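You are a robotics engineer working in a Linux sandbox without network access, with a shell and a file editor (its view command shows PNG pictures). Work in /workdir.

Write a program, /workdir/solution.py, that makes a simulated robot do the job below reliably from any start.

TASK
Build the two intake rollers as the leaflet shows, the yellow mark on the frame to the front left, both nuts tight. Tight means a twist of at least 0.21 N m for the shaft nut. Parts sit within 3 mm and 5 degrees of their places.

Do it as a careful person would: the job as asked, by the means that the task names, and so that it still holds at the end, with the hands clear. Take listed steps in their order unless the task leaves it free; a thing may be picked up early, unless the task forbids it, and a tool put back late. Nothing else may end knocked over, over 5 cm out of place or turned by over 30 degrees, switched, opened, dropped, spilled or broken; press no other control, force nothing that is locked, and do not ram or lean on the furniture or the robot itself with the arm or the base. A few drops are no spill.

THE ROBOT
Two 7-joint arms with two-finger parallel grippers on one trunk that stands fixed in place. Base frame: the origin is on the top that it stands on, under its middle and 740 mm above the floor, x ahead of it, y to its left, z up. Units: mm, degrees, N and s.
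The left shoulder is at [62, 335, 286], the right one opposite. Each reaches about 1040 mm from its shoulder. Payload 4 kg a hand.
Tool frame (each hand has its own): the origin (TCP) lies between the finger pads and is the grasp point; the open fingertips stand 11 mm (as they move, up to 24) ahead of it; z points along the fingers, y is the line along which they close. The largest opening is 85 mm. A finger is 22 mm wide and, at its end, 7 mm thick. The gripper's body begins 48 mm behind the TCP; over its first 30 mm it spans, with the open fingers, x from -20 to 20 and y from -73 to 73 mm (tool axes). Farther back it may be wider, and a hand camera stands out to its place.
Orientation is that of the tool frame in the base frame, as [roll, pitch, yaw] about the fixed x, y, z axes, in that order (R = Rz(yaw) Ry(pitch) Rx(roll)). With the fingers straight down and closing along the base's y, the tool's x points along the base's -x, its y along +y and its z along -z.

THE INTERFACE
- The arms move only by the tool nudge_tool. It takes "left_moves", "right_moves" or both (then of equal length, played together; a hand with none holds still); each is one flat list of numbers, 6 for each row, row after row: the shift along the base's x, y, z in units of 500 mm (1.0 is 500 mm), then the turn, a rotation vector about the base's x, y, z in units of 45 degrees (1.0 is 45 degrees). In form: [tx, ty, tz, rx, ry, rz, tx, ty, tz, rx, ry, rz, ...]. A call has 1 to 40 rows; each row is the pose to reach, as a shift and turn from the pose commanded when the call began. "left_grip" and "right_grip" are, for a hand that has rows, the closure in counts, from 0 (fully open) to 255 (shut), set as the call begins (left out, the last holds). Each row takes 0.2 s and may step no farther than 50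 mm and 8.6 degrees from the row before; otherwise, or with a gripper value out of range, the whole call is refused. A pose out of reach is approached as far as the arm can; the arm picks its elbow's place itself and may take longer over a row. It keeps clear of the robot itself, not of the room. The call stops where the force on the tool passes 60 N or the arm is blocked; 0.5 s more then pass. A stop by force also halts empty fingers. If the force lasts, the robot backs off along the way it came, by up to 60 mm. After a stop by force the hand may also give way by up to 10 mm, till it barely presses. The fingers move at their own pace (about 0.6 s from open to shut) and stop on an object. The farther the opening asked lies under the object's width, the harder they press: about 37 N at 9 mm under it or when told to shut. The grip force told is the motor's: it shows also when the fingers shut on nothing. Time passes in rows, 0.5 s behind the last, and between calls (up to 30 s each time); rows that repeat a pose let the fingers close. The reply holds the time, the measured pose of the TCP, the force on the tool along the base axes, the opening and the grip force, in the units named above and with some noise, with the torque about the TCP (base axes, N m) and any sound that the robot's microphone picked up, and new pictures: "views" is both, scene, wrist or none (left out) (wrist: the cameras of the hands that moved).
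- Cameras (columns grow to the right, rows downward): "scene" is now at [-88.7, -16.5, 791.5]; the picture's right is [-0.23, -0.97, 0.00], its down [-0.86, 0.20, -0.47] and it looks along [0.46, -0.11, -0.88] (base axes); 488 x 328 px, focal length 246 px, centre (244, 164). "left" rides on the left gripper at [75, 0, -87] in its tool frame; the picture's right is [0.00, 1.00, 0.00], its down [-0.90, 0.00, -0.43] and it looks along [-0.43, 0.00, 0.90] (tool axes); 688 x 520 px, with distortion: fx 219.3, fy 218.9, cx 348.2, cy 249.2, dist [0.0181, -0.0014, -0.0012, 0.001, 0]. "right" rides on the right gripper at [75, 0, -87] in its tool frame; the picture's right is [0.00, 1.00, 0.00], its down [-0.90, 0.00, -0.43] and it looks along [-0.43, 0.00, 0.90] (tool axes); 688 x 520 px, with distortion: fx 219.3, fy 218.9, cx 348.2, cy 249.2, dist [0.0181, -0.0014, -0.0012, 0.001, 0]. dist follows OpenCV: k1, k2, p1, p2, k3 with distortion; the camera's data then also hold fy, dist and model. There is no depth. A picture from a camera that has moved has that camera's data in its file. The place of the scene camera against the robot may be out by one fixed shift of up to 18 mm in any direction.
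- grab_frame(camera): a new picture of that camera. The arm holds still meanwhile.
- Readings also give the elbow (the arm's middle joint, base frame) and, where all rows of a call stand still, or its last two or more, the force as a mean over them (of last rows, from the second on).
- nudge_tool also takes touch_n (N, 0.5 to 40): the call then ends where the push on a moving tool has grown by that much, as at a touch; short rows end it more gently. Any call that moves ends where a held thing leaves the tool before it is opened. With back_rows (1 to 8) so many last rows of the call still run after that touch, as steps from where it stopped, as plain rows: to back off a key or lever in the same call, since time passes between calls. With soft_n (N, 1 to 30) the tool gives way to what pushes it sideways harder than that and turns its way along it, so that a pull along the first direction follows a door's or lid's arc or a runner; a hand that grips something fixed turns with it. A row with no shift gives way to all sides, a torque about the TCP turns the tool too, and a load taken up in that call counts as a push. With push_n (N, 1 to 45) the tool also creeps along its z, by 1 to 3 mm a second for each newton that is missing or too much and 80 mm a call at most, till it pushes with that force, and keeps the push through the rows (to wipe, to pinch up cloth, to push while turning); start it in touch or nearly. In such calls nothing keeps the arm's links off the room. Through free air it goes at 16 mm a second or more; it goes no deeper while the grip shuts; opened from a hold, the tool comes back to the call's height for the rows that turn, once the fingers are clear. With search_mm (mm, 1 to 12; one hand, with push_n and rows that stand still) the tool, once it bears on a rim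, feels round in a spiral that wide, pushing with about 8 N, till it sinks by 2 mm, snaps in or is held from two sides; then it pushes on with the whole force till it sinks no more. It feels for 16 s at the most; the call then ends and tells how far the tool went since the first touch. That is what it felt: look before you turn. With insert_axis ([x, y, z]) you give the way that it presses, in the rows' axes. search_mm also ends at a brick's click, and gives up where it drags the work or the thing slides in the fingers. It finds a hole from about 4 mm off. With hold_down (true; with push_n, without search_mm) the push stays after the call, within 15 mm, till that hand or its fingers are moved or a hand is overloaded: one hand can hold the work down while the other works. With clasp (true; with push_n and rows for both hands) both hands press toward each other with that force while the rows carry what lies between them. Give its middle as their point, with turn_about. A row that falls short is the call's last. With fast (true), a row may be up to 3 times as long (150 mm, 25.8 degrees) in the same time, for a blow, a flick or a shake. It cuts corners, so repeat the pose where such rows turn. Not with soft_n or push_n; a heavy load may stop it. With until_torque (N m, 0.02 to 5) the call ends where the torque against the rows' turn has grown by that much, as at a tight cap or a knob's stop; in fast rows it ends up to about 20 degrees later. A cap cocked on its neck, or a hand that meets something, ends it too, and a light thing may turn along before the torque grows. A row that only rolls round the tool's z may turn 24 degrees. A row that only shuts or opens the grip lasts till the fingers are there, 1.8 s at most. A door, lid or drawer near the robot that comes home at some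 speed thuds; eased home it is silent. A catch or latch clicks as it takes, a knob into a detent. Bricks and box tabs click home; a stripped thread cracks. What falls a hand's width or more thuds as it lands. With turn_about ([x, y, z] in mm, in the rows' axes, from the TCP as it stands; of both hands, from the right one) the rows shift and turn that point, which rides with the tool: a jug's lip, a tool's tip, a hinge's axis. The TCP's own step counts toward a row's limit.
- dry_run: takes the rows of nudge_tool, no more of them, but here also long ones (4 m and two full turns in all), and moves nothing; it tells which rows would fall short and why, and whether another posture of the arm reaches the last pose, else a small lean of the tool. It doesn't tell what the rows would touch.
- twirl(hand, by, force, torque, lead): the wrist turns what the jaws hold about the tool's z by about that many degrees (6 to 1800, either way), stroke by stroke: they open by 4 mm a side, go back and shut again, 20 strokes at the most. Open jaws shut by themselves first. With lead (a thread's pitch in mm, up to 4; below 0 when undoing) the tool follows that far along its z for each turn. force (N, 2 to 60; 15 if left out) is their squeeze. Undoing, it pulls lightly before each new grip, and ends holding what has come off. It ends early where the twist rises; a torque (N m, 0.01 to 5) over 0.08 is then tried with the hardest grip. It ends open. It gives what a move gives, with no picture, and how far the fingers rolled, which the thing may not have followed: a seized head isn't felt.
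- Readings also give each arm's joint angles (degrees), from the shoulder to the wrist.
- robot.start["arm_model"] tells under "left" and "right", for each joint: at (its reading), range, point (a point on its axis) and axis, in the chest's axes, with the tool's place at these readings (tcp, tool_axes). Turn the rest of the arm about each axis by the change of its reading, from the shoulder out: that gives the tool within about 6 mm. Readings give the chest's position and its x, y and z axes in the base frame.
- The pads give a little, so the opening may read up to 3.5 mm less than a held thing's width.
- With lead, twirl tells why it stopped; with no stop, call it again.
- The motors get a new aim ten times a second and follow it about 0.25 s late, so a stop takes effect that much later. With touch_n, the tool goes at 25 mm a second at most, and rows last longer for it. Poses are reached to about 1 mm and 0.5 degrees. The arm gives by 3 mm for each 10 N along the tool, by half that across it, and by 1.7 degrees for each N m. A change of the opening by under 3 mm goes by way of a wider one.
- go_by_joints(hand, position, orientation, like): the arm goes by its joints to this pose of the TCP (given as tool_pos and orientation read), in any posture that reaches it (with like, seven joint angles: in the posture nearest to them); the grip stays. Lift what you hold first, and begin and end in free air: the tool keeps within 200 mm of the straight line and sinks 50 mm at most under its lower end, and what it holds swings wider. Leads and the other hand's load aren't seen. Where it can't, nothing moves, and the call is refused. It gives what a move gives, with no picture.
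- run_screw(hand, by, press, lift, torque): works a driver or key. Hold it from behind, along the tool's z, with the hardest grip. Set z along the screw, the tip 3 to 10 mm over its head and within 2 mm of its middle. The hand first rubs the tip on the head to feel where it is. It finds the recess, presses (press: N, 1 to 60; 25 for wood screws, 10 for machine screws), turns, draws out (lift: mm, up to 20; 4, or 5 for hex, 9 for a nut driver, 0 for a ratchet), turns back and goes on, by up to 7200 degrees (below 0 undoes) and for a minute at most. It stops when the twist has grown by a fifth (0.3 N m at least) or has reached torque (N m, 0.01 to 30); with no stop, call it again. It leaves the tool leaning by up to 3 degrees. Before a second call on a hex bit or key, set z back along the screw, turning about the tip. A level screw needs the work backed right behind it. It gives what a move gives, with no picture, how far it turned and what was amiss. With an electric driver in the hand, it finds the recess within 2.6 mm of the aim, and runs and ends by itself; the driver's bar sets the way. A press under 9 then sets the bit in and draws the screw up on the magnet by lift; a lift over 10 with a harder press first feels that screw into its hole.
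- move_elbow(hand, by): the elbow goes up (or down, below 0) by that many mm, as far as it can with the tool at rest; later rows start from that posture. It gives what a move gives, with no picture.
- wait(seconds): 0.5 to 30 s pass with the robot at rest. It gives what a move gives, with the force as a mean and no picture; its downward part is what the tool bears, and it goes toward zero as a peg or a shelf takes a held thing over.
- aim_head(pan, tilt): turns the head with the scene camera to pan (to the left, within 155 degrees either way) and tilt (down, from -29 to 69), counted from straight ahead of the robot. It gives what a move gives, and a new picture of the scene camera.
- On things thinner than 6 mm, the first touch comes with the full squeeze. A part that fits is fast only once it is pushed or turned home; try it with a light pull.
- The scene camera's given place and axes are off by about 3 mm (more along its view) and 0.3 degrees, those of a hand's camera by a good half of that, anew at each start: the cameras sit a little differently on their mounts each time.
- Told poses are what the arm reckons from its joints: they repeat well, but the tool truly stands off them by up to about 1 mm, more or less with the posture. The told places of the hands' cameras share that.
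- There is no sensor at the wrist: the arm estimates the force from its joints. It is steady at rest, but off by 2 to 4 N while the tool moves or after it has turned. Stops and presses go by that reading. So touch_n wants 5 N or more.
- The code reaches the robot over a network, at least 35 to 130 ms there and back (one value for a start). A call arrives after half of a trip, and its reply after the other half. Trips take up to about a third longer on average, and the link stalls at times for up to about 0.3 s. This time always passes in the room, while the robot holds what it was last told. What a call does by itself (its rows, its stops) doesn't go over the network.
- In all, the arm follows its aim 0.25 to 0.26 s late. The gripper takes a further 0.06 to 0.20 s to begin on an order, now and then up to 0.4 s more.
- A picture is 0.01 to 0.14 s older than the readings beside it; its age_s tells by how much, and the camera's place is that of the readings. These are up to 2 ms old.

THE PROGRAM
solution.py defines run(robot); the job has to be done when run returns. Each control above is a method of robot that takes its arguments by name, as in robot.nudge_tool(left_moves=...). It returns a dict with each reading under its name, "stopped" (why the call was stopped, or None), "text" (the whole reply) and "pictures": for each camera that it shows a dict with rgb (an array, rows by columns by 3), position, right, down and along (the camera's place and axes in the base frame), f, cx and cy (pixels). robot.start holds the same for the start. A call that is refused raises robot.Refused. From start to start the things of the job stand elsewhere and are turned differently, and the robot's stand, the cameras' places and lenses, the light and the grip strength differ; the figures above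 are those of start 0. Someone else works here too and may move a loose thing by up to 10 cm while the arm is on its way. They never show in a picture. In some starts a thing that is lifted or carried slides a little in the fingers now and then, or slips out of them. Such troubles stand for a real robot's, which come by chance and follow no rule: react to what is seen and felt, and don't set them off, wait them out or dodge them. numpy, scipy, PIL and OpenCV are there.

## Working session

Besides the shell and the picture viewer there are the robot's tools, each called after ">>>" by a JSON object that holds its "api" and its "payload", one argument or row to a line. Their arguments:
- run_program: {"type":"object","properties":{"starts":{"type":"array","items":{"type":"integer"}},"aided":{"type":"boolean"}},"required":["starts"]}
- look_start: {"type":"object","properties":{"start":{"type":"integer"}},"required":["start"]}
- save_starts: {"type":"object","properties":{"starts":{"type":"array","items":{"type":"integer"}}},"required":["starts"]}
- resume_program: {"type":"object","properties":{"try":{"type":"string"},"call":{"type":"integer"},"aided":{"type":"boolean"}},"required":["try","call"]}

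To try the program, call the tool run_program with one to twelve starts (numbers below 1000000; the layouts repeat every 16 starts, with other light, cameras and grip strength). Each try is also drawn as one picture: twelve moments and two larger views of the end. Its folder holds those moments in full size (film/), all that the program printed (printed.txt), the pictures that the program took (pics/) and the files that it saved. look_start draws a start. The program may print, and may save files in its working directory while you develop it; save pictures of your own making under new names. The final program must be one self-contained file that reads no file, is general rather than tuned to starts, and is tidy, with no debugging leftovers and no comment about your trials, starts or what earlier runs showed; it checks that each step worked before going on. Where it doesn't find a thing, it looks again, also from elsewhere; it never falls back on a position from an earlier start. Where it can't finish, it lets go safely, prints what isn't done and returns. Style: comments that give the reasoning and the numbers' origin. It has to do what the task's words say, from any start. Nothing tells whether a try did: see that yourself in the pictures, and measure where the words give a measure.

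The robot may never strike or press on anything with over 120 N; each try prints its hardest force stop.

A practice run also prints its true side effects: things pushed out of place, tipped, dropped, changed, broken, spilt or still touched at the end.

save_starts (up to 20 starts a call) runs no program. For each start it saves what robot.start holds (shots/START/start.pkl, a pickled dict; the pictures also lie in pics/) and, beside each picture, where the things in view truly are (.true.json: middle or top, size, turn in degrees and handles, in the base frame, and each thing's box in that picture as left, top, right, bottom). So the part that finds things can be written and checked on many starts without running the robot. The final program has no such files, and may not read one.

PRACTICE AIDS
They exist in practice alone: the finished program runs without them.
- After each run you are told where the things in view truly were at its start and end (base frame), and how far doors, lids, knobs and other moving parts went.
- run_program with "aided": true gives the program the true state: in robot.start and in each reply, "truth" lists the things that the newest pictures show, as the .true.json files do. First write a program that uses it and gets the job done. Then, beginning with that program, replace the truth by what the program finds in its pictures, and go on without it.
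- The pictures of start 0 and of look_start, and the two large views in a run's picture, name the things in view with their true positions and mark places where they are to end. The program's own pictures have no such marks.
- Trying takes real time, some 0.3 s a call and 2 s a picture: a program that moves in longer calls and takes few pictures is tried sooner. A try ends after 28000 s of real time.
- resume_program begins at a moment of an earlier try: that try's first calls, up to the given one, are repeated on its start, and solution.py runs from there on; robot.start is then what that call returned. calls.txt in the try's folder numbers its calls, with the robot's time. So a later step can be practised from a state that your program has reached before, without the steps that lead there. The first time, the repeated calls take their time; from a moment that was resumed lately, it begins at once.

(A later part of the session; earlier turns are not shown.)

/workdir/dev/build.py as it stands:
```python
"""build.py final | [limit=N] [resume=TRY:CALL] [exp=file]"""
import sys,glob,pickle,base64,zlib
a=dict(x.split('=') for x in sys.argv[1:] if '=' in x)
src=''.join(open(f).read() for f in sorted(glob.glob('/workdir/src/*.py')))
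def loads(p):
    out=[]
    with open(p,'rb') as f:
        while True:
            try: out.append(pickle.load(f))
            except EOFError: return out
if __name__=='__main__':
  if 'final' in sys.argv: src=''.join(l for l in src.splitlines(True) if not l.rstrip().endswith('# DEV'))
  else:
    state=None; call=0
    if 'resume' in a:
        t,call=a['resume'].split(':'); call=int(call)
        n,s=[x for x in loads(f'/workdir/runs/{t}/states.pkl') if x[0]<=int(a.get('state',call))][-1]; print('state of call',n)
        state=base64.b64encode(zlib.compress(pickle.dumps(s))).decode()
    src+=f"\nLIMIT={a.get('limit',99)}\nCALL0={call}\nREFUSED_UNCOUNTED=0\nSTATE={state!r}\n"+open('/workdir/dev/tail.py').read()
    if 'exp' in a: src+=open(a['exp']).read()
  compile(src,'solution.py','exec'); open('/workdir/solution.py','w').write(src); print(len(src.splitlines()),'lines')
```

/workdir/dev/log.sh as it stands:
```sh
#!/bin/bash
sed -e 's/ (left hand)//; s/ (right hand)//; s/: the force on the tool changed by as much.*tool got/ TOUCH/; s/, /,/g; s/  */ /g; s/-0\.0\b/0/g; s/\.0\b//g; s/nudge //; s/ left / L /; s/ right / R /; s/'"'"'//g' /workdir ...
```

>>> {"api": "run_program", "payload": {
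  "starts": [1,2,3,5]
}}

```text
start 1: the program ran to its end; ended at 768 s after 425 calls; force stops 0; side effects: none; picture: runs/026_start1/film.png
truly, at the start (base frame, mm): long spacer middle [570.0, 99.0, 24.0], turned 19.0 degrees; green intake wheel middle [420.0, -75.0, 21.0], turned 107.0 degrees; short spacer middle [644.0, 215.0, 18.0], turned -24.0 degrees; orange intake wheel middle [582.0, 419.0, 21.0], turned 140.0 degrees; short spacer middle [697.0, 379.0, 6.0], turned 54.0 degrees; green intake wheel middle [475.0, 539.0, 10.0], turned -94.0 degrees; short spacer middle [634.0, 27.0, 18.0], turned -48.0 degrees; short spacer middle [645.0, 153.0, 18.0], turned -44.0 degrees; orange intake wheel middle [654.0, -68.0, 21.0], turned -111.0 degrees; short spacer middle [477.0, -173.0, 18.0], turned 16.0 degrees; green intake wheel middle [679.0, -203.0, 17.0], turned 147.0 degrees; short spacer middle [349.0, 257.0, 6.0], turned -116.0 degrees; orange intake wheel middle [603.0, 320.0, 21.0], turned 63.0 degrees; long spacer middle [331.0, 300.0, 11.0], turned 91.0 degrees; side plate middle [495.0, -265.0, 26.0], turned -180.0 degrees; shaft nut middle [406.0, 449.0, 19.0], turned -165.0 degrees
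truly, at the end (base frame, mm): green intake wheel middle [420.0, -75.0, 21.0], turned 107.0 degrees; short spacer middle [316.0, -120.0, 11.0], turned 157.0 degrees; orange intake wheel middle [654.0, -68.0, 21.0], turned -111.0 degrees; short spacer middle [354.0, -107.0, 6.0], turned 176.0 degrees; short spacer middle [336.0, -132.0, 6.0], turned -152.0 degrees; orange intake wheel middle [603.0, 320.0, 21.0], turned 63.0 degrees; long spacer middle [329.0, 301.0, 11.0], turned 92.0 degrees; side plate middle [495.0, -265.0, 26.0], turned -180.0 degrees; intake leaflet middle [219.0, 9.0, 133.0], turned 85.0 degrees; intake frame middle [495.0, 90.0, 90.0], turned 90.0 degrees; intake kit board middle [515.0, 90.0, 11.0], turned 90.0 degrees
DROP 55 -0.3 [(1, 0)]
DROP 190 4.0 [(21, 0)]
DROP 55 4.0 [(10, 23)]
DROP 190 9.3 [(34, 0)]
DROP 55 -0.7 [(38, 0), (8, 90)]
DROP 190 8.3 [(27, 90), (165, 90)]
DROP 55 0.2 [(18, 90)]
a finger met something on the way down
DROP 55 0.9 [(33, 0), (286, 90)]
DROP 190 2.8 [(15, 90)]
DROP 55 8.9 [(19, 0)]
DROP 190 6.3 [(105, 90), (88, 90), (43, 90)]
DROP 55 3.4 [(13, 90), (433, 90)]
DROP 190 9.6 [(141, 0), (37, 90)]
DROP 55 0.7 [(31, 0)]
a finger met something on the way down
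a finger met something on the way down
a finger met something on the way down

start 2: the program ran to its end; ended at 762 s after 405 calls; force stops 0; side effects: none; picture: runs/026_start2/film.png
truly, at the start (base frame, mm): long spacer middle [466.0, -324.0, 13.0], turned -179.0 degrees; green intake wheel middle [518.0, -78.0, 21.0], turned 176.0 degrees; short spacer middle [560.0, -322.0, 11.0], turned -3.0 degrees; orange intake wheel middle [390.0, 533.0, 10.0], turned -92.0 degrees; short spacer middle [534.0, 319.0, 18.0], turned -167.0 degrees; green intake wheel middle [398.0, 322.0, 21.0], turned -117.0 degrees; short spacer middle [679.0, 228.0, 6.0], turned -36.0 degrees; short spacer middle [549.0, 227.0, 18.0], turned 14.0 degrees; orange intake wheel middle [625.0, -2.0, 21.0], turned -43.0 degrees; short spacer middle [674.0, -110.0, 12.0], turned -81.0 degrees; green intake wheel middle [377.0, -175.0, 21.0], turned 55.0 degrees; short spacer middle [450.0, 213.0, 18.0], turned 108.0 degrees; orange intake wheel middle [675.0, 395.0, 18.0], turned -140.0 degrees; long spacer middle [323.0, 438.0, 13.0], turned -145.0 degrees; side plate middle [495.0, -265.0, 26.0], turned -180.0 degrees; shaft nut middle [417.0, 457.0, 19.0], turned -143.0 degrees
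truly, at the end (base frame, mm): long spacer middle [466.0, -324.0, 13.0], turned -179.0 degrees; green intake wheel middle [518.0, -78.0, 21.0], turned 176.0 degrees; short spacer middle [560.0, -322.0, 11.0], turned -3.0 degrees; orange intake wheel middle [390.0, 533.0, 10.0], turned -92.0 degrees; short spacer middle [243.0, 276.0, 6.0], turned -3.0 degrees; green intake wheel middle [398.0, 322.0, 21.0], turned -117.0 degrees; short spacer middle [235.0, 302.0, 11.0], turned -75.0 degrees; short spacer middle [347.0, 395.0, 11.0], turned -90.0 degrees; orange intake wheel middle [625.0, -2.0, 21.0], turned -43.0 degrees; short spacer middle [331.0, -114.0, 6.0], turned -171.0 degrees; green intake wheel middle [377.0, -175.0, 21.0], turned 55.0 degrees; short spacer middle [200.0, 242.0, 11.0], turned 6.0 degrees; orange intake wheel middle [675.0, 395.0, 18.0], turned -140.0 degrees; long spacer middle [323.0, 438.0, 13.0], turned -145.0 degrees; side plate middle [495.0, -265.0, 26.0], turned -180.0 degrees; shaft nut middle [417.0, 457.0, 19.0], turned -143.0 degrees
DROP 55 9.5 [(20, 0)]
DROP 190 5.6 [(112, 0)]
DROP 55 -1.9 [(20, 90)]
DROP 190 7.6 [(128, 90), (131, 90)]
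the fingers did not close on the part
DROP 190 6.4 [(69, 0)]
DROP 55 2.4 [(41, 0)]
DROP 190 8.9 [(191, 90)]
DROP 55 6.1 [(38, 0)]
DROP 190 2.9 [(39, 0)]
DROP 55 3.8 [(34, 0)]
DROP 190 8.7 [(10, 90)]
DROP 55 1.0 [(38, 0)]
DROP 190 9.1 [(56, 0), (171, 90)]
DROP 55 8.4 [(10, 0)]
DROP 190 3.1 [(73, 0)]
DROP 55 2.6 [(19, 90)]
DROP 190 1.0 [(34, 0)]

start 3: the program ran to its end; ended at 791 s after 429 calls; force stops 0; side effects: none; picture: runs/026_start3/film.png
truly, at the start (base frame, mm): long spacer middle [679.0, -60.0, 13.0], turned -34.0 degrees; green intake wheel middle [420.0, -75.0, 21.0], turned 107.0 degrees; short spacer middle [550.0, -170.0, 18.0], turned 14.0 degrees; orange intake wheel middle [464.0, 270.0, 21.0], turned 32.0 degrees; short spacer middle [351.0, 445.0, 6.0], turned 79.0 degrees; green intake wheel middle [320.0, 374.0, 10.0], turned 2.0 degrees; short spacer middle [570.0, 152.0, 18.0], turned -71.0 degrees; short spacer middle [581.0, 84.0, 18.0], turned -127.0 degrees; orange intake wheel middle [469.0, -361.0, 10.0], turned 100.0 degrees; short spacer middle [639.0, 115.0, 18.0], turned 13.0 degrees; green intake wheel middle [632.0, -234.0, 21.0], turned 125.0 degrees; short spacer middle [317.0, 527.0, 6.0], turned 104.0 degrees; orange intake wheel middle [556.0, 374.0, 21.0], turned -102.0 degrees; long spacer middle [632.0, 219.0, 24.0], turned -67.0 degrees; side plate middle [495.0, -265.0, 26.0], turned 180.0 degrees; shaft nut middle [425.0, 440.0, 19.0], turned 90.0 degrees
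truly, at the end (base frame, mm): green intake wheel middle [420.0, -75.0, 21.0], turned 107.0 degrees; short spacer middle [327.0, -50.0, 11.0], turned 90.0 degrees; orange intake wheel middle [464.0, 270.0, 21.0], turned 32.0 degrees; green intake wheel middle [320.0, 374.0, 10.0], turned 2.0 degrees; short spacer middle [344.0, -99.0, 11.0], turned -89.0 degrees; short spacer middle [356.0, -132.0, 12.0], turned -110.0 degrees; orange intake wheel middle [469.0, -361.0, 10.0], turned 100.0 degrees; short spacer middle [192.0, 219.0, 6.0], turned 52.0 degrees; green intake wheel middle [632.0, -234.0, 21.0], turned 125.0 degrees; orange intake wheel middle [556.0, 374.0, 21.0], turned -102.0 degrees; long spacer middle [632.0, 219.0, 24.0], turned -67.0 degrees; side plate middle [495.0, -265.0, 26.0], turned -180.0 degrees; intake leaflet middle [205.0, -3.0, 133.0], turned 101.0 degrees; intake frame middle [495.0, 90.0, 90.0], turned 90.0 degrees; intake kit board middle [515.0, 90.0, 11.0], turned 90.0 degrees
DROP 55 5.4 [(32, 0)]
DROP 190 4.7 [(139, 90)]
DROP 55 8.1 [(1, 45)]
DROP 190 1.0 [(36, 90)]
DROP 55 5.0 [(41, 0)]
DROP 190 0.8 [(36, 0)]
DROP 55 6.4 [(55, 0)]
DROP 190 -0.5 [(2, 0)]
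DROP 55 -0.8 [(2, 0)]
DROP 190 8.1 [(161, 0)]
DROP 55 -0.5 [(1, 0)]
DROP 190 -1.9 [(40, 0)]
DROP 55 9.4 [(36, 0)]
DROP 190 7.0 [(138, 0)]
DROP 55 8.8 [(10, 90)]
DROP 190 6.9 [(16, 0)]
DROP 55 0.9 [(21, 90)]
the part is never where it was seen

start 5: the program ran to its end; ended at 882 s after 476 calls; force stops 0; side effects: none; picture: runs/026_start5/film.png
truly, at the start (base frame, mm): long spacer middle [418.0, -139.0, 24.0], turned 37.0 degrees; green intake wheel middle [655.0, -32.0, 21.0], turned -75.0 degrees; short spacer middle [412.0, -334.0, 6.0], turned -53.0 degrees; orange intake wheel middle [796.0, 213.0, 21.0], turned -147.0 degrees; short spacer middle [554.0, 350.0, 6.0], turned -27.0 degrees; green intake wheel middle [556.0, 216.0, 21.0], turned 36.0 degrees; short spacer middle [261.0, -127.0, 18.0], turned -98.0 degrees; short spacer middle [738.0, 360.0, 6.0], turned 109.0 degrees; orange intake wheel middle [337.0, -155.0, 21.0], turned -162.0 degrees; short spacer middle [481.0, -120.0, 18.0], turned 64.0 degrees; green intake wheel middle [166.0, -129.0, 19.0], turned -106.0 degrees; short spacer middle [800.0, 83.0, 18.0], turned -49.0 degrees; orange intake wheel middle [611.0, 83.0, 21.0], turned 7.0 degrees; long spacer middle [709.0, 276.0, 24.0], turned -175.0 degrees; side plate middle [233.0, -255.0, 26.0], turned 135.0 degrees; shaft nut middle [682.0, 320.0, 19.0], turned 11.0 degrees
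truly, at the end (base frame, mm): long spacer middle [418.0, -139.0, 24.0], turned 37.0 degrees; green intake wheel middle [655.0, -32.0, 21.0], turned -75.0 degrees; short spacer middle [162.0, 1.0, 6.0], turned 32.0 degrees; orange intake wheel middle [796.0, 213.0, 21.0], turned -147.0 degrees; short spacer middle [193.0, -25.0, 6.0], turned 80.0 degrees; green intake wheel middle [586.0, 196.0, 21.0], turned 47.0 degrees; short spacer middle [253.0, -46.0, 19.0], turned -105.0 degrees; short spacer middle [254.0, 20.0, 11.0], turned 141.0 degrees; orange intake wheel middle [337.0, -155.0, 21.0], turned -162.0 degrees; short spacer middle [247.0, -37.0, 6.0], turned 106.0 degrees; green intake wheel middle [166.0, -129.0, 19.0], turned -106.0 degrees; short spacer middle [316.0, 28.0, 11.0], turned 5.0 degrees; orange intake wheel middle [611.0, 83.0, 21.0], turned 7.0 degrees; long spacer middle [658.0, 240.0, 24.0], turned -173.0 degrees; side plate middle [233.0, -255.0, 26.0], turned 135.0 degrees; intake leaflet middle [267.0, 206.0, 133.0], turned 51.0 degrees
DROP 55 9.2 [(5, 0)]
DROP 190 6.1 [(5, 0), (303, 0)]
DROP 55 0.4 [(52, 0)]
DROP 190 7.9 [(17, 0)]
DROP 55 9.3 [(14, 0)]
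DROP 190 3.8 [(96, 0), (33, 0)]
DROP 55 1.9 [(19, 90)]
DROP 190 3.5 [(77, 90)]
DROP 55 -0.9 [(102, 0)]
DROP 190 -1.3 [(2, 0)]
DROP 55 0.8 []
DROP 190 -0.5 [(42, 0), (347, 90), (14, 90), (330, 27)]
DROP 55 -1.9 [(2, 0), (36, 0)]
DROP 190 3.9 [(15, 0)]
DROP 55 8.3 [(54, 0), (26, 0)]
DROP 190 9.5 [(66, 0), (9, 0)]
DROP 55 9.3 [(57, 90), (9, 0)]
DROP 190 4.8 [(40, 90)]
```

```bash
cd /workdir/dev; ./log.sh 026_start1 > /tmp/l1.txt; grep -n "TROUBLE" /tmp/l1.txt; n=$(grep -n "TROUBLE" /tmp/l1.txt | sed -n 1p | cut -d: -f1); sed -n "$((n-14)),$((n+14))p" /tmp/l1.txt | cut -c1-330; echo; n=$(grep -n "TROUBLE" /tmp/l1.txt | sed -n 2p | cut -d: -f1); sed -n "$((n-12)),$((n+14))p" /tmp/l1.txt | cut -c1-330
```

```text
242:== TROUBLE a finger met something on the way down
615:== TROUBLE a finger met something on the way down
628:== TROUBLE a finger met something on the way down
641:== TROUBLE a finger met something on the way down
#154 t281 L 2 [0 0 11.9 0 0 0] -> [446.5 -21.8 228.1] F [0.5 0 -3.2] op 85.10
#155 t285 go_by L -> [709.2 -79.8 316.4] F [-0.9 -1.9 -2.3] op 84.80 [0.7 -0.2 1.4 0 0.2 -1 -0.6]
#156 t289 go_by L -> [779.5 223.9 255.9] F [-1 -1.2 -1.8] op 84.80 [-0.5 0.1 -0.6 0.1 1.2 -0.1 -0.8]
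#157 t292 go_by L -> [577 312.6 161.8] F [-0.5 0 -2.1] op 85.10 [-0.5 0.7 -1 -0.5 1.1 0.2 -0.9]
#158 t294 go_by L -> [332.8 255.5 228] F [1.1 -0.2 -0.8] op 84.80 [-0.7 1.2 -1.4 -0.7 1 -0.1 -1]
#159 t296 L 6 [78.9 16.7 -139.4 -0.1 0.2 0] {left_grip: 148} -> [412 272.4 87.9] F [0.1 0.7 -1.4] op 36.40
#160 pic left
#161 t298 L 4 [-78.6 -16.8 0.7 0 -0.3 0.1] -> [333.3 255.5 89.8] F [-0.5 0.1 -2.1] op 36.40
#162 pic left
board [1.7 0] 0.73
found ((short [354.7 277.1 10.4] 90.00 4.00 0.80) (short [327.7 255.7 6.3] 0.00 0.46 0.68) (long [330.3 301 10.6] 90.00 1.76 0.93))
travel L [331 261.2 28.6] cost 3.28 [3.9] () [-41 23 -35 112 -18 73 134] [-39 52 -35 120 -2 40 132]
#163 t302 L 8 [-2.3 5.7 -21.2 0 0.5 48.1] {left_grip: 148} -> [331.2 261.1 67.7] F [-0.9 1 -2.6] op 36.40
#164 t304 L 9 [-0.2 0.1 -39.1 0 -0.4 -0.3] {touch_n: 8} -> [330.8 260.6 36.5] F [2.6 0.5 3.2] op 36.40 stopped in row 9 TOUCH
== TROUBLE a finger met something on the way down
#165 t307 L 11 [0 0 191.5 0 0 0] -> [330.7 261 228.2] F [1.3 -0.2 0.9] op 36.40
travel L [331 261.2 28.6] cost 3.28 [3.9] (2) [-41 23 -35 112 -18 73 134] [-39 52 -35 120 -2 40 132]
#166 t310 L 2 [0.3 0.2 -0.2 0.3 0.3 0.1] -> [330.8 261 227.9] F [1 -0.4 0.3] op 36.40
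#167 t312 L 6 [40.2 69.5 -139.3 0.4 0.2 0.1] {left_grip: 148} -> [370.9 330.7 88.4] F [0.2 -0.2 0.3] op 36.40
#168 pic left
#169 t313 L 4 [-39.9 -69.5 0.2 0 -0.4 0.1] -> [331 261.3 88.6] F [1.3 -0.4 1.5] op 36.40
#170 pic left
board [-0.5 0] 0.83
found ((short [354.1 278.1 10.4] 90.00 4.27 0.68) (short [349.5 256.2 6.3] 0.00 0.10 0.65) (short [327.4 256.8 6.3] 0.00 59.77 0.64) (long [329.8 301.7 10.6] 90.00 2.35 0.91))
travel L [333.2 259.4 28.6] cost 7.58 [14.4] () [-24 31 -35 99 -4 87 146] [-24 55 -35 107 11 60 140]
#171 t316 L 7 [2.2 -1.9 -20 -0.3 0.2 -36.2] {left_grip: 148} -> [333.5 258.9 68.7] F [0.5 0.7 0.6] op 36.40
#172 t319 L 10 [-0.3 0.5 -40.1 0.2 0.1 0.3] {touch_n: 8} -> [333.6 259.3 29] F [-0.6 -0.5 1.1] op 36.40
#173 t320 L 2 [0 0 0 0 0 0] {left_grip: 220} -> [333.6 259.3 29] F [-0.1 -0.6 1] op 21.30
#174 t323 L 9 [-0.4 0.1 199 -0.2 -0.1 0] -> [332.4 259.7 228] F [1.2 -0.5 0] op 21.30

#400 t724 go_by L -> [340.9 -130.8 228.1] F [0.3 0.2 0.9] op 85.10 [0.4 0.8 0.2 -0.7 0.4 -0.1 0.1]
#401 t726 L 6 [78.6 16.4 -139.5 -0.1 0.2 0.1] {left_grip: 148} -> [420.5 -113.9 88.1] F [1 -0.8 0.5] op 35.30
#402 pic left
#403 t727 L 4 [-79.2 -17.1 0.5 0 -0.3 0.1] -> [340.7 -130.9 88.8] F [0.5 -1.3 0.3] op 35.30
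#404 pic left
board [0.8 1.3] 0.79
found ((short [349.3 -81.3 10.6] 90.00 1.01 0.94) (short [356.2 -107.8 6.3] 0.00 59.99 0.66) (short [333.7 -129 10.6] 90.00 17.02 0.61))
travel L [346.9 -114.8 30.9] cost 88.53 [5.5] (2 1) [35 36 0 85 -42 71 116] [35 55 0 92 -52 54 137]
#405 t731 L 5 [0 0 139.2 0 0 0] -> [341 -131.4 228.6] F [-0.3 -0.7 0.7] op 35.30
#406 t734 go_by L -> [346.8 -114.5 227.7] F [-0.2 -0.5 0.7] op 35.30 [-2 0.2 -2.9 -0.1 1.5 -0.6 -0.8]
#407 t735 L 5 [0.1 -0.3 -156.8 0.1 -0.2 0.2] {left_grip: 148} -> [346.8 -115 70.6] F [-0.1 -0.4 0.3] op 35.30
#408 t738 L 9 [0.1 0.2 -39.7 0.2 0 -0.2] {touch_n: 8} -> [348 -115.2 37.3] F [1.2 1 2.2] op 35.30 stopped in row 9 TOUCH
== TROUBLE a finger met something on the way down
#409 t741 L 11 [0 0 190.7 0 0 0] -> [347.6 -115.1 228] F [-0.9 0.4 0.1] op 35.30
travel L [346.9 -114.8 30.9] cost 88.53 [5.5] (2) [35 36 0 85 -42 71 116] [35 55 0 92 -52 54 137]
#410 t743 L 2 [-0.7 0.3 0 -0.3 0 -0.2] -> [346.8 -115.2 228] F [-0.4 0.4 -1] op 35.30
#411 t744 L 5 [4.3 80.3 -137.1 0.2 0.1 -0.3] {left_grip: 148} -> [351.3 -34.6 90.7] F [0.1 -0.9 -0.2] op 35.30
#412 pic left
#413 t746 L 4 [-4.4 -80.2 0.2 -0.1 -0.2 0.3] -> [346.6 -114.9 90.8] F [0.7 0.1 -0.6] op 35.30
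#414 pic left
board [0.1 0.5] 0.70
found ((short [356.6 -106.3 6.3] 0.00 0.32 0.65) (short [337.1 -131.2 6.4] 0.00 0.69 0.61))
travel L [343 -128.5 28.6] cost 12.25 [10.9] () [40 46 0 65 -34 89 123] [40 61 0 73 -36 70 136]
#415 t749 L 5 [-3.6 -13.6 -22.2 1 -1.7 -22.8] {left_grip: 148} -> [343.3 -128.6 68.8] F [0.1 -0.5 0.5] op 35.30
#416 t752 L 10 [-0.3 0.1 -40.2 0.2 0.1 -0.3] {touch_n: 8} -> [344.4 -129 40.2] F [0.9 0.5 -0.6] op 35.30 stopped in row 9 TOUCH
== TROUBLE a finger met something on the way down
#417 t754 L 11 [0 0 187.8 0 0 0] -> [343.4 -128.6 228.1] F [0.4 -0.9 -0.9] op 35.30
```

```bash
cd /workdir/dev; ./log.sh 026_start3 > /tmp/l3.txt; n=$(grep -n "TROUBLE" /tmp/l3.txt | sed -n 1p | cut -d: -f1); sed -n "$((n-100)),$((n))p" /tmp/l3.txt | grep -E "found|pic|travel" | cut -c1-260
```

```text
travel R [462.5 -75.7 216.6] cost 32.00 [0] (2) [11 40 -35 71 14 88 148] [11 41 -35 72 15 86 148]
#369 pic right
found ((green [419.6 -74 21.5] 0.00 47.94 1.06) (plate [494.7 -263.4 26] 0.00 30.15 1.08) (short [356 -130.7 11.9] 42.65 1.15 0.95) (short [343.5 -97.7 10.6] 90.00 0.48 0.82))
travel R [346 -49.6 28] cost 71.00 [7.2] (2 2) [12 45 -35 75 -3 96 135] [11 64 -35 82 7 74 137]
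#373 pic right
#375 pic right
found ()
found ((short [356.2 -130.9 11.9] 44.27 59.03 0.94) (short [326.5 -49.1 10.6] 90.00 59.55 0.75))
travel L [345.9 -49.3 28] cost 71.00 [6.9] (1 1 1 1) [38 49 0 59 156 -104 -37] [38 64 0 67 157 -83 -28]
#384 pic left
#386 pic left
found ()
found ((short [357.4 -131 11.9] 43.74 59.52 0.95) (short [327.6 -49.7 10.6] 90.00 59.99 0.74))
travel R [346.9 -49.7 28] cost 71.00 [6.6] (1 1 1 1) [30 41 0 74 161 -100 -27] [30 59 0 81 161 -77 -19]
#395 pic right
#397 pic right
found ()
found ((short [357.7 -129.7 11.9] 44.23 0.40 0.96) (short [327.9 -48.5 10.6] 90.00 0.28 0.76))
travel L [338.9 -48.4 29] cost 63.00 [19] (1 1) [44 37 0 73 -15 86 -41] [44 52 0 85 -17 61 -33]
#403 pic left
#405 pic left
found ()
found ((short [355.7 -131.5 11.9] 44.00 58.78 0.76) (short [326.2 -49.6 10.6] 90.00 59.87 0.67))
travel L [345.5 -49.7 28] cost 75.64 [7.3] (2 1) [24 52 -35 59 -4 100 127] [22 68 -35 67 5 80 132]
#409 pic left
#411 pic left
found ()
found ((short [357.4 -131.2 11.9] 44.07 59.11 0.96) (short [327.8 -49.6 10.6] 90.00 59.86 0.73))
travel R [338.8 -49.6 32] cost 69.00 [14.7] (1 1) [35 29 0 88 -13 82 -32] [35 46 0 99 -16 54 -24]
#418 pic right
#420 pic right
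found ()
found ((short [355.7 -131.6 11.9] 43.37 59.65 0.81) (short [325.7 -49.7 10.6] 90.00 0.08 0.67))
travel L [345.1 -49.7 28] cost 74.72 [7.4] (1 1) [38 49 0 59 -24 104 143] [38 64 0 67 -24 83 152]
#426 pic left
#428 pic left
found ()
found ((short [357.4 -131.3 11.9] 43.75 59.24 0.96) (short [327.9 -49.6 10.6] 90.00 0.25 0.71))
```

```bash
cd /workdir/dev; python3 rp.py 4 2 254,120,434,320 026_start1:160,162,168,170,402,404,412,414 026_start3:373,375,384,386; sed -n 122,375p ../src/e_bench.py
```

```text
    span = np.arange(-int(radius), int(radius) + 1)
    inside = np.hypot(span[:, None], span) <= radius
    return (inside / inside.sum()).astype(np.float32)


def colour_spots(views, bench, middle, half):
    """For each kind, the places (best first) where the views agree on a patch of its colour and size."""
    cell = 3.0
    xs, ys = (np.arange(m - h - 30, m + h + 30, cell) for m, h in zip(middle, half))
    flat = lattice(xs, ys, [0])[:, :2]
    wanted = ((np.abs(flat - middle) < half) & (np.abs(flat - TABLE) < TABLE_HALF)).all(1).reshape(len(xs), -1)
    points = apply(bench.board, lattice(xs, ys, [0])).reshape(len(xs), len(ys), 3)
    points[..., 2] = cv2.blur(bench.support(points), (5, 5))
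    spots = {}
    for kind in KIT:
        # Of a white spacer only the top stands out; the others show their colour all over.
        level = points + UP * (22 if kind == 'long' else 10)
        radius = RADIUS.get(kind, 45.0) / cell
        total, weights = np.zeros(points.shape[:2]), 0.02
        for view in views:
            seen, rgb = view.sees(level), view.colours(level)
            if not seen.any():
                continue
            like = (likeness(kind, rgb, ground_colour(kind, rgb, seen)) * seen).astype(np.float32)
            if kind == 'long':      # the board's label is just as white
                rays = level - view.position
                behind = view.position + rays * (BOARD_TOP - view.position[2]) / rays[..., 2:]
                like *= (np.abs(apply(inverse(bench.board), behind)[..., :2] - LABEL) > np.add(LABEL_HALF, 2)).any(-1)
            weight = ramp(cv2.blur(seen.astype(np.float32), (7, 7)), 0.5, 1.0)
            weight = weight * (400 / np.linalg.norm(level - view.position, axis=-1)) ** 4
            total += weight * (cv2.filter2D(like, -1, disc(radius)) - cv2.filter2D(like, -1, disc(2 * radius))) / 0.75
            weights = weights + weight
        score = total / weights
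        highest = ndimage.maximum_filter(score, int(RADIUS.get(kind, 90.0) / cell) + 4)
        peaks = (score == highest) & (score > 0.06) & wanted
        spots[kind] = sorted(zip(score[peaks], points[peaks] + 10 * UP), key=lambda spot: -spot[0])
    return spots


def ground_colour(kind, rgb, seen):
    """A map in 3 mm cells with the spacers rubbed out: by a median for dark ones, by an opening for light ones."""
    if kind not in ('short', 'long'):
        return None
    nearest = ndimage.distance_transform_edt(~seen, return_distances=False, return_indices=True)
    halved = np.clip(rgb[tuple(nearest)] / 2, 1, 255).astype(np.uint8)
    if kind == 'short':
        return cv2.medianBlur(halved, 23) * 2.0
    return cv2.morphologyEx(cv2.medianBlur(halved, 13), cv2.MORPH_OPEN, np.ones((9, 9))) * 2.0


def resting(bench, kind, place, rotation):
    """Pose of a part at a place, lowered onto what is under it. A leaning part has its foot on the lower surface."""
    where = pose(place, rotation)
    corners = SHAPES[kind].corners(where)
    flat = abs(wrap(tilt_of(where), 90)) < 1
    floor = bench.support(place) if flat else bench.support(corners[corners[:, 2].argmin()], -3.0)
    return shifted(where, UP * (floor - corners[:, 2].min()))


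def best_shifts(views, shape, guesses, span):
    """The guesses, each shifted level by up to span to where it matches the edges best, best first."""
    shifts = lattice(np.arange(-span, span + 0.1, 1.2), np.arange(-span, span + 0.1, 1.2), [0])
    found = []
    for where in guesses:
        score = sum(edge_match(view, where, shape.outline(view, where)[::2], shifts) for view in views)
        found.append((score.max(), shifted(where, shifts[score.argmax()])))
    return [where for _, where in sorted(found, key=lambda item: -item[0])]


def nearest_views(views, place, count):
    """The nearest views that show a place whole, unless they are much farther off than the first. They are all of one
    camera, since the two disagree by a few mm."""
    rim = place + circle(14, 0, 8)[:, :3]
    costs = [np.linalg.norm(view.position - place) / (view.sees(rim).mean() + 0.01) ** 2 for view in views]
    near = [views[i] for i in np.argsort(costs) if costs[i] < 1.6 * min(costs)]
    return [view for view in near if view.camera == near[0].camera][:count]


class Patch:
    """A round cut-out of a picture about a place, to tell which pose of a ring explains it best."""

    def __init__(self, view, bench, kind, place):
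        self.kind, self.eye = kind, view.position
        size = np.hypot(RADIUS[kind], HEIGHT[kind] / 2) + 6
        across = unit(np.cross(place - self.eye, view.axes[1]))
        a, b = np.meshgrid(*[np.linspace(-size, size, 56)] * 2)
        points = place + a[..., None] * across + b[..., None] * unit(np.cross(place - self.eye, across))
        self.rays = unit(points - self.eye)
        self.used = (np.hypot(a, b) < size) & view.sees(points)
        self.shown = self.used[np.hypot(a, b) < size - 5].mean()
        self.colours = np.sqrt(view.colours(points)[self.used])
        self.blur = 0.9 * np.linalg.norm(place - self.eye) / view.focal[0] / (2 * size / 55)     # 0.9 px, in cells
        self.floor = self.level(float(bench.support(place)))
        # The flat things behind it. Their edges come as several bands, for walls, shade and the error of their place.
        self.grounds = [np.ones(a.shape)]
        for base, half, middle, heights in ((bench.board, TABLE_HALF, TABLE, (0,)),
                                            (bench.board, BOARD_HALF, 0, (BOARD_TOP, 0)),
                                            (bench.board, LABEL_HALF, LABEL, (BOARD_TOP,)),
                                            (bench.frame, FRAME_HALF, 0, (FRAME_TOP, 20, BOARD_TOP))):
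            beyond = [(np.abs(apply(inverse(base), self.level(z))[..., :2] - middle) - half).max(-1) for z in heights]
            bands = [beyond[0] < -1.2, np.min(beyond, 0) < -1.2, np.min(beyond, 0) < 1.2]
            self.grounds += [band for band in bands if 0 < band.mean() < 1]
        self.variance = self.unexplained(self.grounds)

    def level(self, z):
        return self.eye + self.rays * ((z - self.eye[2]) / np.minimum(self.rays[..., 2:], -0.1))

    def unexplained(self, layers):
        """What is left of the patch when each layer is given the colour that suits it best."""
        blurred = cv2.GaussianBlur(np.dstack(layers).astype(np.float32), (0, 0), self.blur)
        basis = np.atleast_3d(blurred)[self.used].astype(float)
        tones = np.linalg.solve(basis.T @ basis + 0.1 * np.eye(len(layers)), basis.T @ self.colours)
        return ((basis @ tones - self.colours) ** 2).sum() + 0.03 * self.colours.size + 1e-6

    def explained(self, where):
        """Share of the patch's variance that goes when a ring (face, wall, bore and shade) is drawn at a pose."""
        eye, rays = apply(inverse(where), self.eye), self.rays @ where[:3, :3]
        radius, bore, shape = RADIUS[self.kind], BORE[self.kind], SHAPES[self.kind]
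        steep = np.where(np.abs(rays[..., 2]) < 1e-6, 1e-6, rays[..., 2])
        enter, leave = np.sort([(side - eye[2]) / steep for side in (shape.foot, shape.top)], 0)
        first, last = (np.linalg.norm(eye[:2] + t[..., None] * rays[..., :2], axis=-1) for t in (enter, leave))
        a, b = (rays[..., :2] ** 2).sum(-1) + 1e-9, rays[..., :2] @ eye[:2]
        root = b * b - a * (eye[:2] @ eye[:2] - radius ** 2)
        meet = (-b - np.sqrt(np.maximum(root, 0))) / a
        wall = (root > 0) & (meet > enter) & (meet < leave)
        upward = (eye[:2] + meet[..., None] * rays[..., :2]) @ where[2, :2] / radius
        hole = first < bore
        through = hole & (last < bore)
        outside = ~wall & (first >= radius)
        shade = np.exp(-(np.linalg.norm(self.floor[..., :2] - where[:2, 3], axis=-1) / (1.4 * radius)) ** 2)
        layers = [(first < radius) & ~hole, wall, wall * upward, hole & ~through, through, outside * shade]
        share = 1 - self.unexplained(layers + [outside * ground for ground in self.grounds]) / self.variance
        # The dark bore of a white spacer would fit as a black one, were it not for its light face.
        lit = (layers[0] * abs(where[2, 2]) + np.maximum(layers[2], 0))[self.used] ** 4 + 1e-9
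        red, _, blue = (np.average(self.colours, 0, lit) / np.average(self.colours, 0, outside[self.used] + 1e-9)) ** 2
        return self.shown * share * {'short': ramp(red, 1.25, 1.0), 'long': ramp(blue, 0.9, 1.15)}.get(self.kind, 1.0)


def leans_on_something(bench, kind, where):
    """Whether a tilted ring meets the board's edge, a fixture or another part 8 mm up or more: none is lower."""
    half = HEIGHT[kind] / 2
    rings = [(r, -np.sign(where[2, 2]) * half) for r in (0.2, 0.4, 0.6, 0.8)] + [(1, z) for z in (-half, 0, half)]
    skin = apply(where, np.vstack([circle(RADIUS[kind] * r, z, 24)[:, :3] for r, z in rings]))
    foot = skin[skin[:, 2].argmin()]
    raised = skin[(skin[:, 2] > foot[2] + 8) & ((skin - where[:3, 3])[:, :2] @ (foot - where[:3, 3])[:2] < 0)]
    gaps = [box_distance(apply(inverse(bench.board), raised), BOARD_HALF, BOARD_TOP), bench.fixture_distance(raised)]
    gaps += [part.distance(raised) for part in bench.parts if part.distance(where[None, :3, 3])[0] > 3]
    steep = 2 * RADIUS[kind] * np.sqrt(1 - where[2, 2] ** 2) > 8
    return steep and len(raised) > 0 and abs(np.min(gaps)) < 3


def locate_ring(views, bench, kind, place):
    """Pose of a round part near a place: upright, lying on its side, or leaning on something next to it."""
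    shape, views = SHAPES[kind], nearest_views(views, place, 2)
    spins = [np.eye(3)]
    if kind in WHEELS:
        spins = [rot_z(yaw) @ rot_y(flip) for yaw in range(0, 60, 6) for flip in (0, 180)]
    upright = best_shifts(views, shape, [resting(bench, kind, place, spin) for spin in spins], 9)[0]

    def tipped(angles, headings):
        rotations = [turn(rot_z(heading)[:, 1] * angle) @ upright[:3, :3] for angle in angles for heading in headings]
        return best_shifts(views, shape, [resting(bench, kind, place, rotation) for rotation in rotations], 6)

    def settled(where, freedom):
        for reach in (2, 2, 1.5, 1.5):
            where = resting(bench, kind, where[:3, 3], where[:3, :3])
            where, share = fit_outline(views, where, shape.outline, freedom, (reach,))
        return where, share

    guesses = [upright] + tipped([90], range(0, 360 if kind == 'nut' else 180, 15))[:3]
    slants = [15, 30] if kind in WHEELS else [25, 45, 65]
    if kind == 'nut':
        guesses, slants = guesses + tipped([180], [0]), slants + [115, 135, 155]
    fits = [settled(where, FLAT) for where in guesses]
    for where in tipped(slants, range(0, 360, 30))[:4]:
        where, share = settled(where, (1, 1, 0, 1, 1, 1))
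        if abs(wrap(tilt_of(where), 90)) > 8:
            fits.append((where, share))
    # A wheel has edges enough to be judged by them; a plain ring has not.
    patches = [] if kind in WHEELS else [Patch(view, bench, kind, place) for view in views]
    parts = []
    for where, share in fits:
        score = share + COLOURED
        if patches:
            score = np.cbrt(max(np.mean([patch.explained(where) for patch in patches]), 0) ** 2 * share)
        if abs(wrap(tilt_of(where), 90)) > 8:       # more freedom always fits a little better
            score -= (0.05 if kind == 'nut' else 0.02) if leans_on_something(bench, kind, where) else 0.15
        if kind == 'nut' and tilt_of(where) > 150:      # from above, half the collar's edges are brass on brass
            score += 0.07
        parts.append(Part(kind, where, score))
    return max(parts, key=lambda part: part.score)


def locate_plate(views, bench, place):
    """Pose of the plate: on its rails, flat on something else, or with one side on a rail or peg."""
    shape, views = SHAPES['plate'], nearest_views(views, place, 3)
    xs, ys = place[:2, None] + np.arange(-130, 130, 3.0)
    fits = []
    for floor in (RAIL_TOP, float(bench.support(place))):
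        z = floor + HEIGHT['plate'] / 2
        blue = mean_over(views, lattice(xs, ys, [z]), lambda rgb: likeness('plate', rgb, None) - 0.5)
        guess = shifted(best_rectangle(blue, xs, ys, PLATE_HALF, 15, np.arange(-90, 90, 3)), UP * z)
        fits.append(fit_outline(views, best_shifts(views, shape, [guess], 7)[0], shape.outline, FLAT, (3, 2, 1.5, 1.5)))
    rails = apply(bench.board, np.c_[RAILS, [RAIL_TOP] * 2])
    if Part('plate', fits[0][0]).distance(rails).max() < 1:
        return Part('plate', fits[0][0], fits[0][1] + COLOURED)
    for guess, _ in fits[:2]:
        where, share = fit_outline(views, guess, shape.outline, FREE, (5, 4, 3, 2, 1.5, 1.5))
        fits.append((resting(bench, 'plate', where[:3, 3], where[:3, :3]), share - 0.1))
    where, share = max(fits, key=lambda fit: fit[1])
    return Part('plate', where, share + COLOURED)


def locate(views, bench, kind, place):
    return locate_plate(views, bench, place) if kind == 'plate' else locate_ring(views, bench, kind, place)


def find_parts(views, bench, middle=TABLE, half=TABLE_HALF, known=(), expected=()):
    """Loose parts in a stretch of the table (board axes), other than the known ones. The places of expected ones are
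    tried whatever their colour. Coloured kinds go first, as their shade and glare would pass for spacers."""
    found, mark = [], apply(bench.frame, (*MARK, FRAME_TOP))
    spots = colour_spots(views, bench, middle, half)

    def is_new(place):
        return all(part.distance(place[None])[0] > 6 for part in [*known, *found])

    def sightings(kind):
        for part in expected:
            if part.kind == kind:
                again = locate(views, bench, kind, part.place)
                again.score += 0.08 * (np.linalg.norm(again.place - part.place) < 6)
                yield again
        fresh = [(colour, place) for colour, place in spots[kind]
                 if is_new(place) and (kind != 'nut' or np.hypot(*(place - mark)[:2]) > 15)]
        for colour, place in fresh[:bench.unbuilt(kind) + (6 if kind == 'long' else 2)]:
            likely = ramp(colour, 0.0, 0.45 if kind == 'short' else 0.25)
            if likely > SIGHTING:
                part = locate(views, bench, kind, place)
                part.score *= likely
                yield part

    for kinds in (WHEELS, ('plate',), ('nut',), ('short', 'long')):
        parts = [part for kind in kinds if bench.unbuilt(kind) for part in sightings(kind)]
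        for part in sorted(parts, key=lambda part: -part.score):
            if part.score > SIGHTING and is_new(part.place):
                found.append(part)
    return bench.likeliest(found)


def held_outline(tool, kind):
    """outline_for of a part in the fingers. Where it sinks into a pad, the edge is the pad's."""
    def outline(view, where):
        rows = SHAPES[kind].outline(view, where)
        x, y, _ = np.abs(apply(inverse(tool) @ where, rows[:, :3])).T
```

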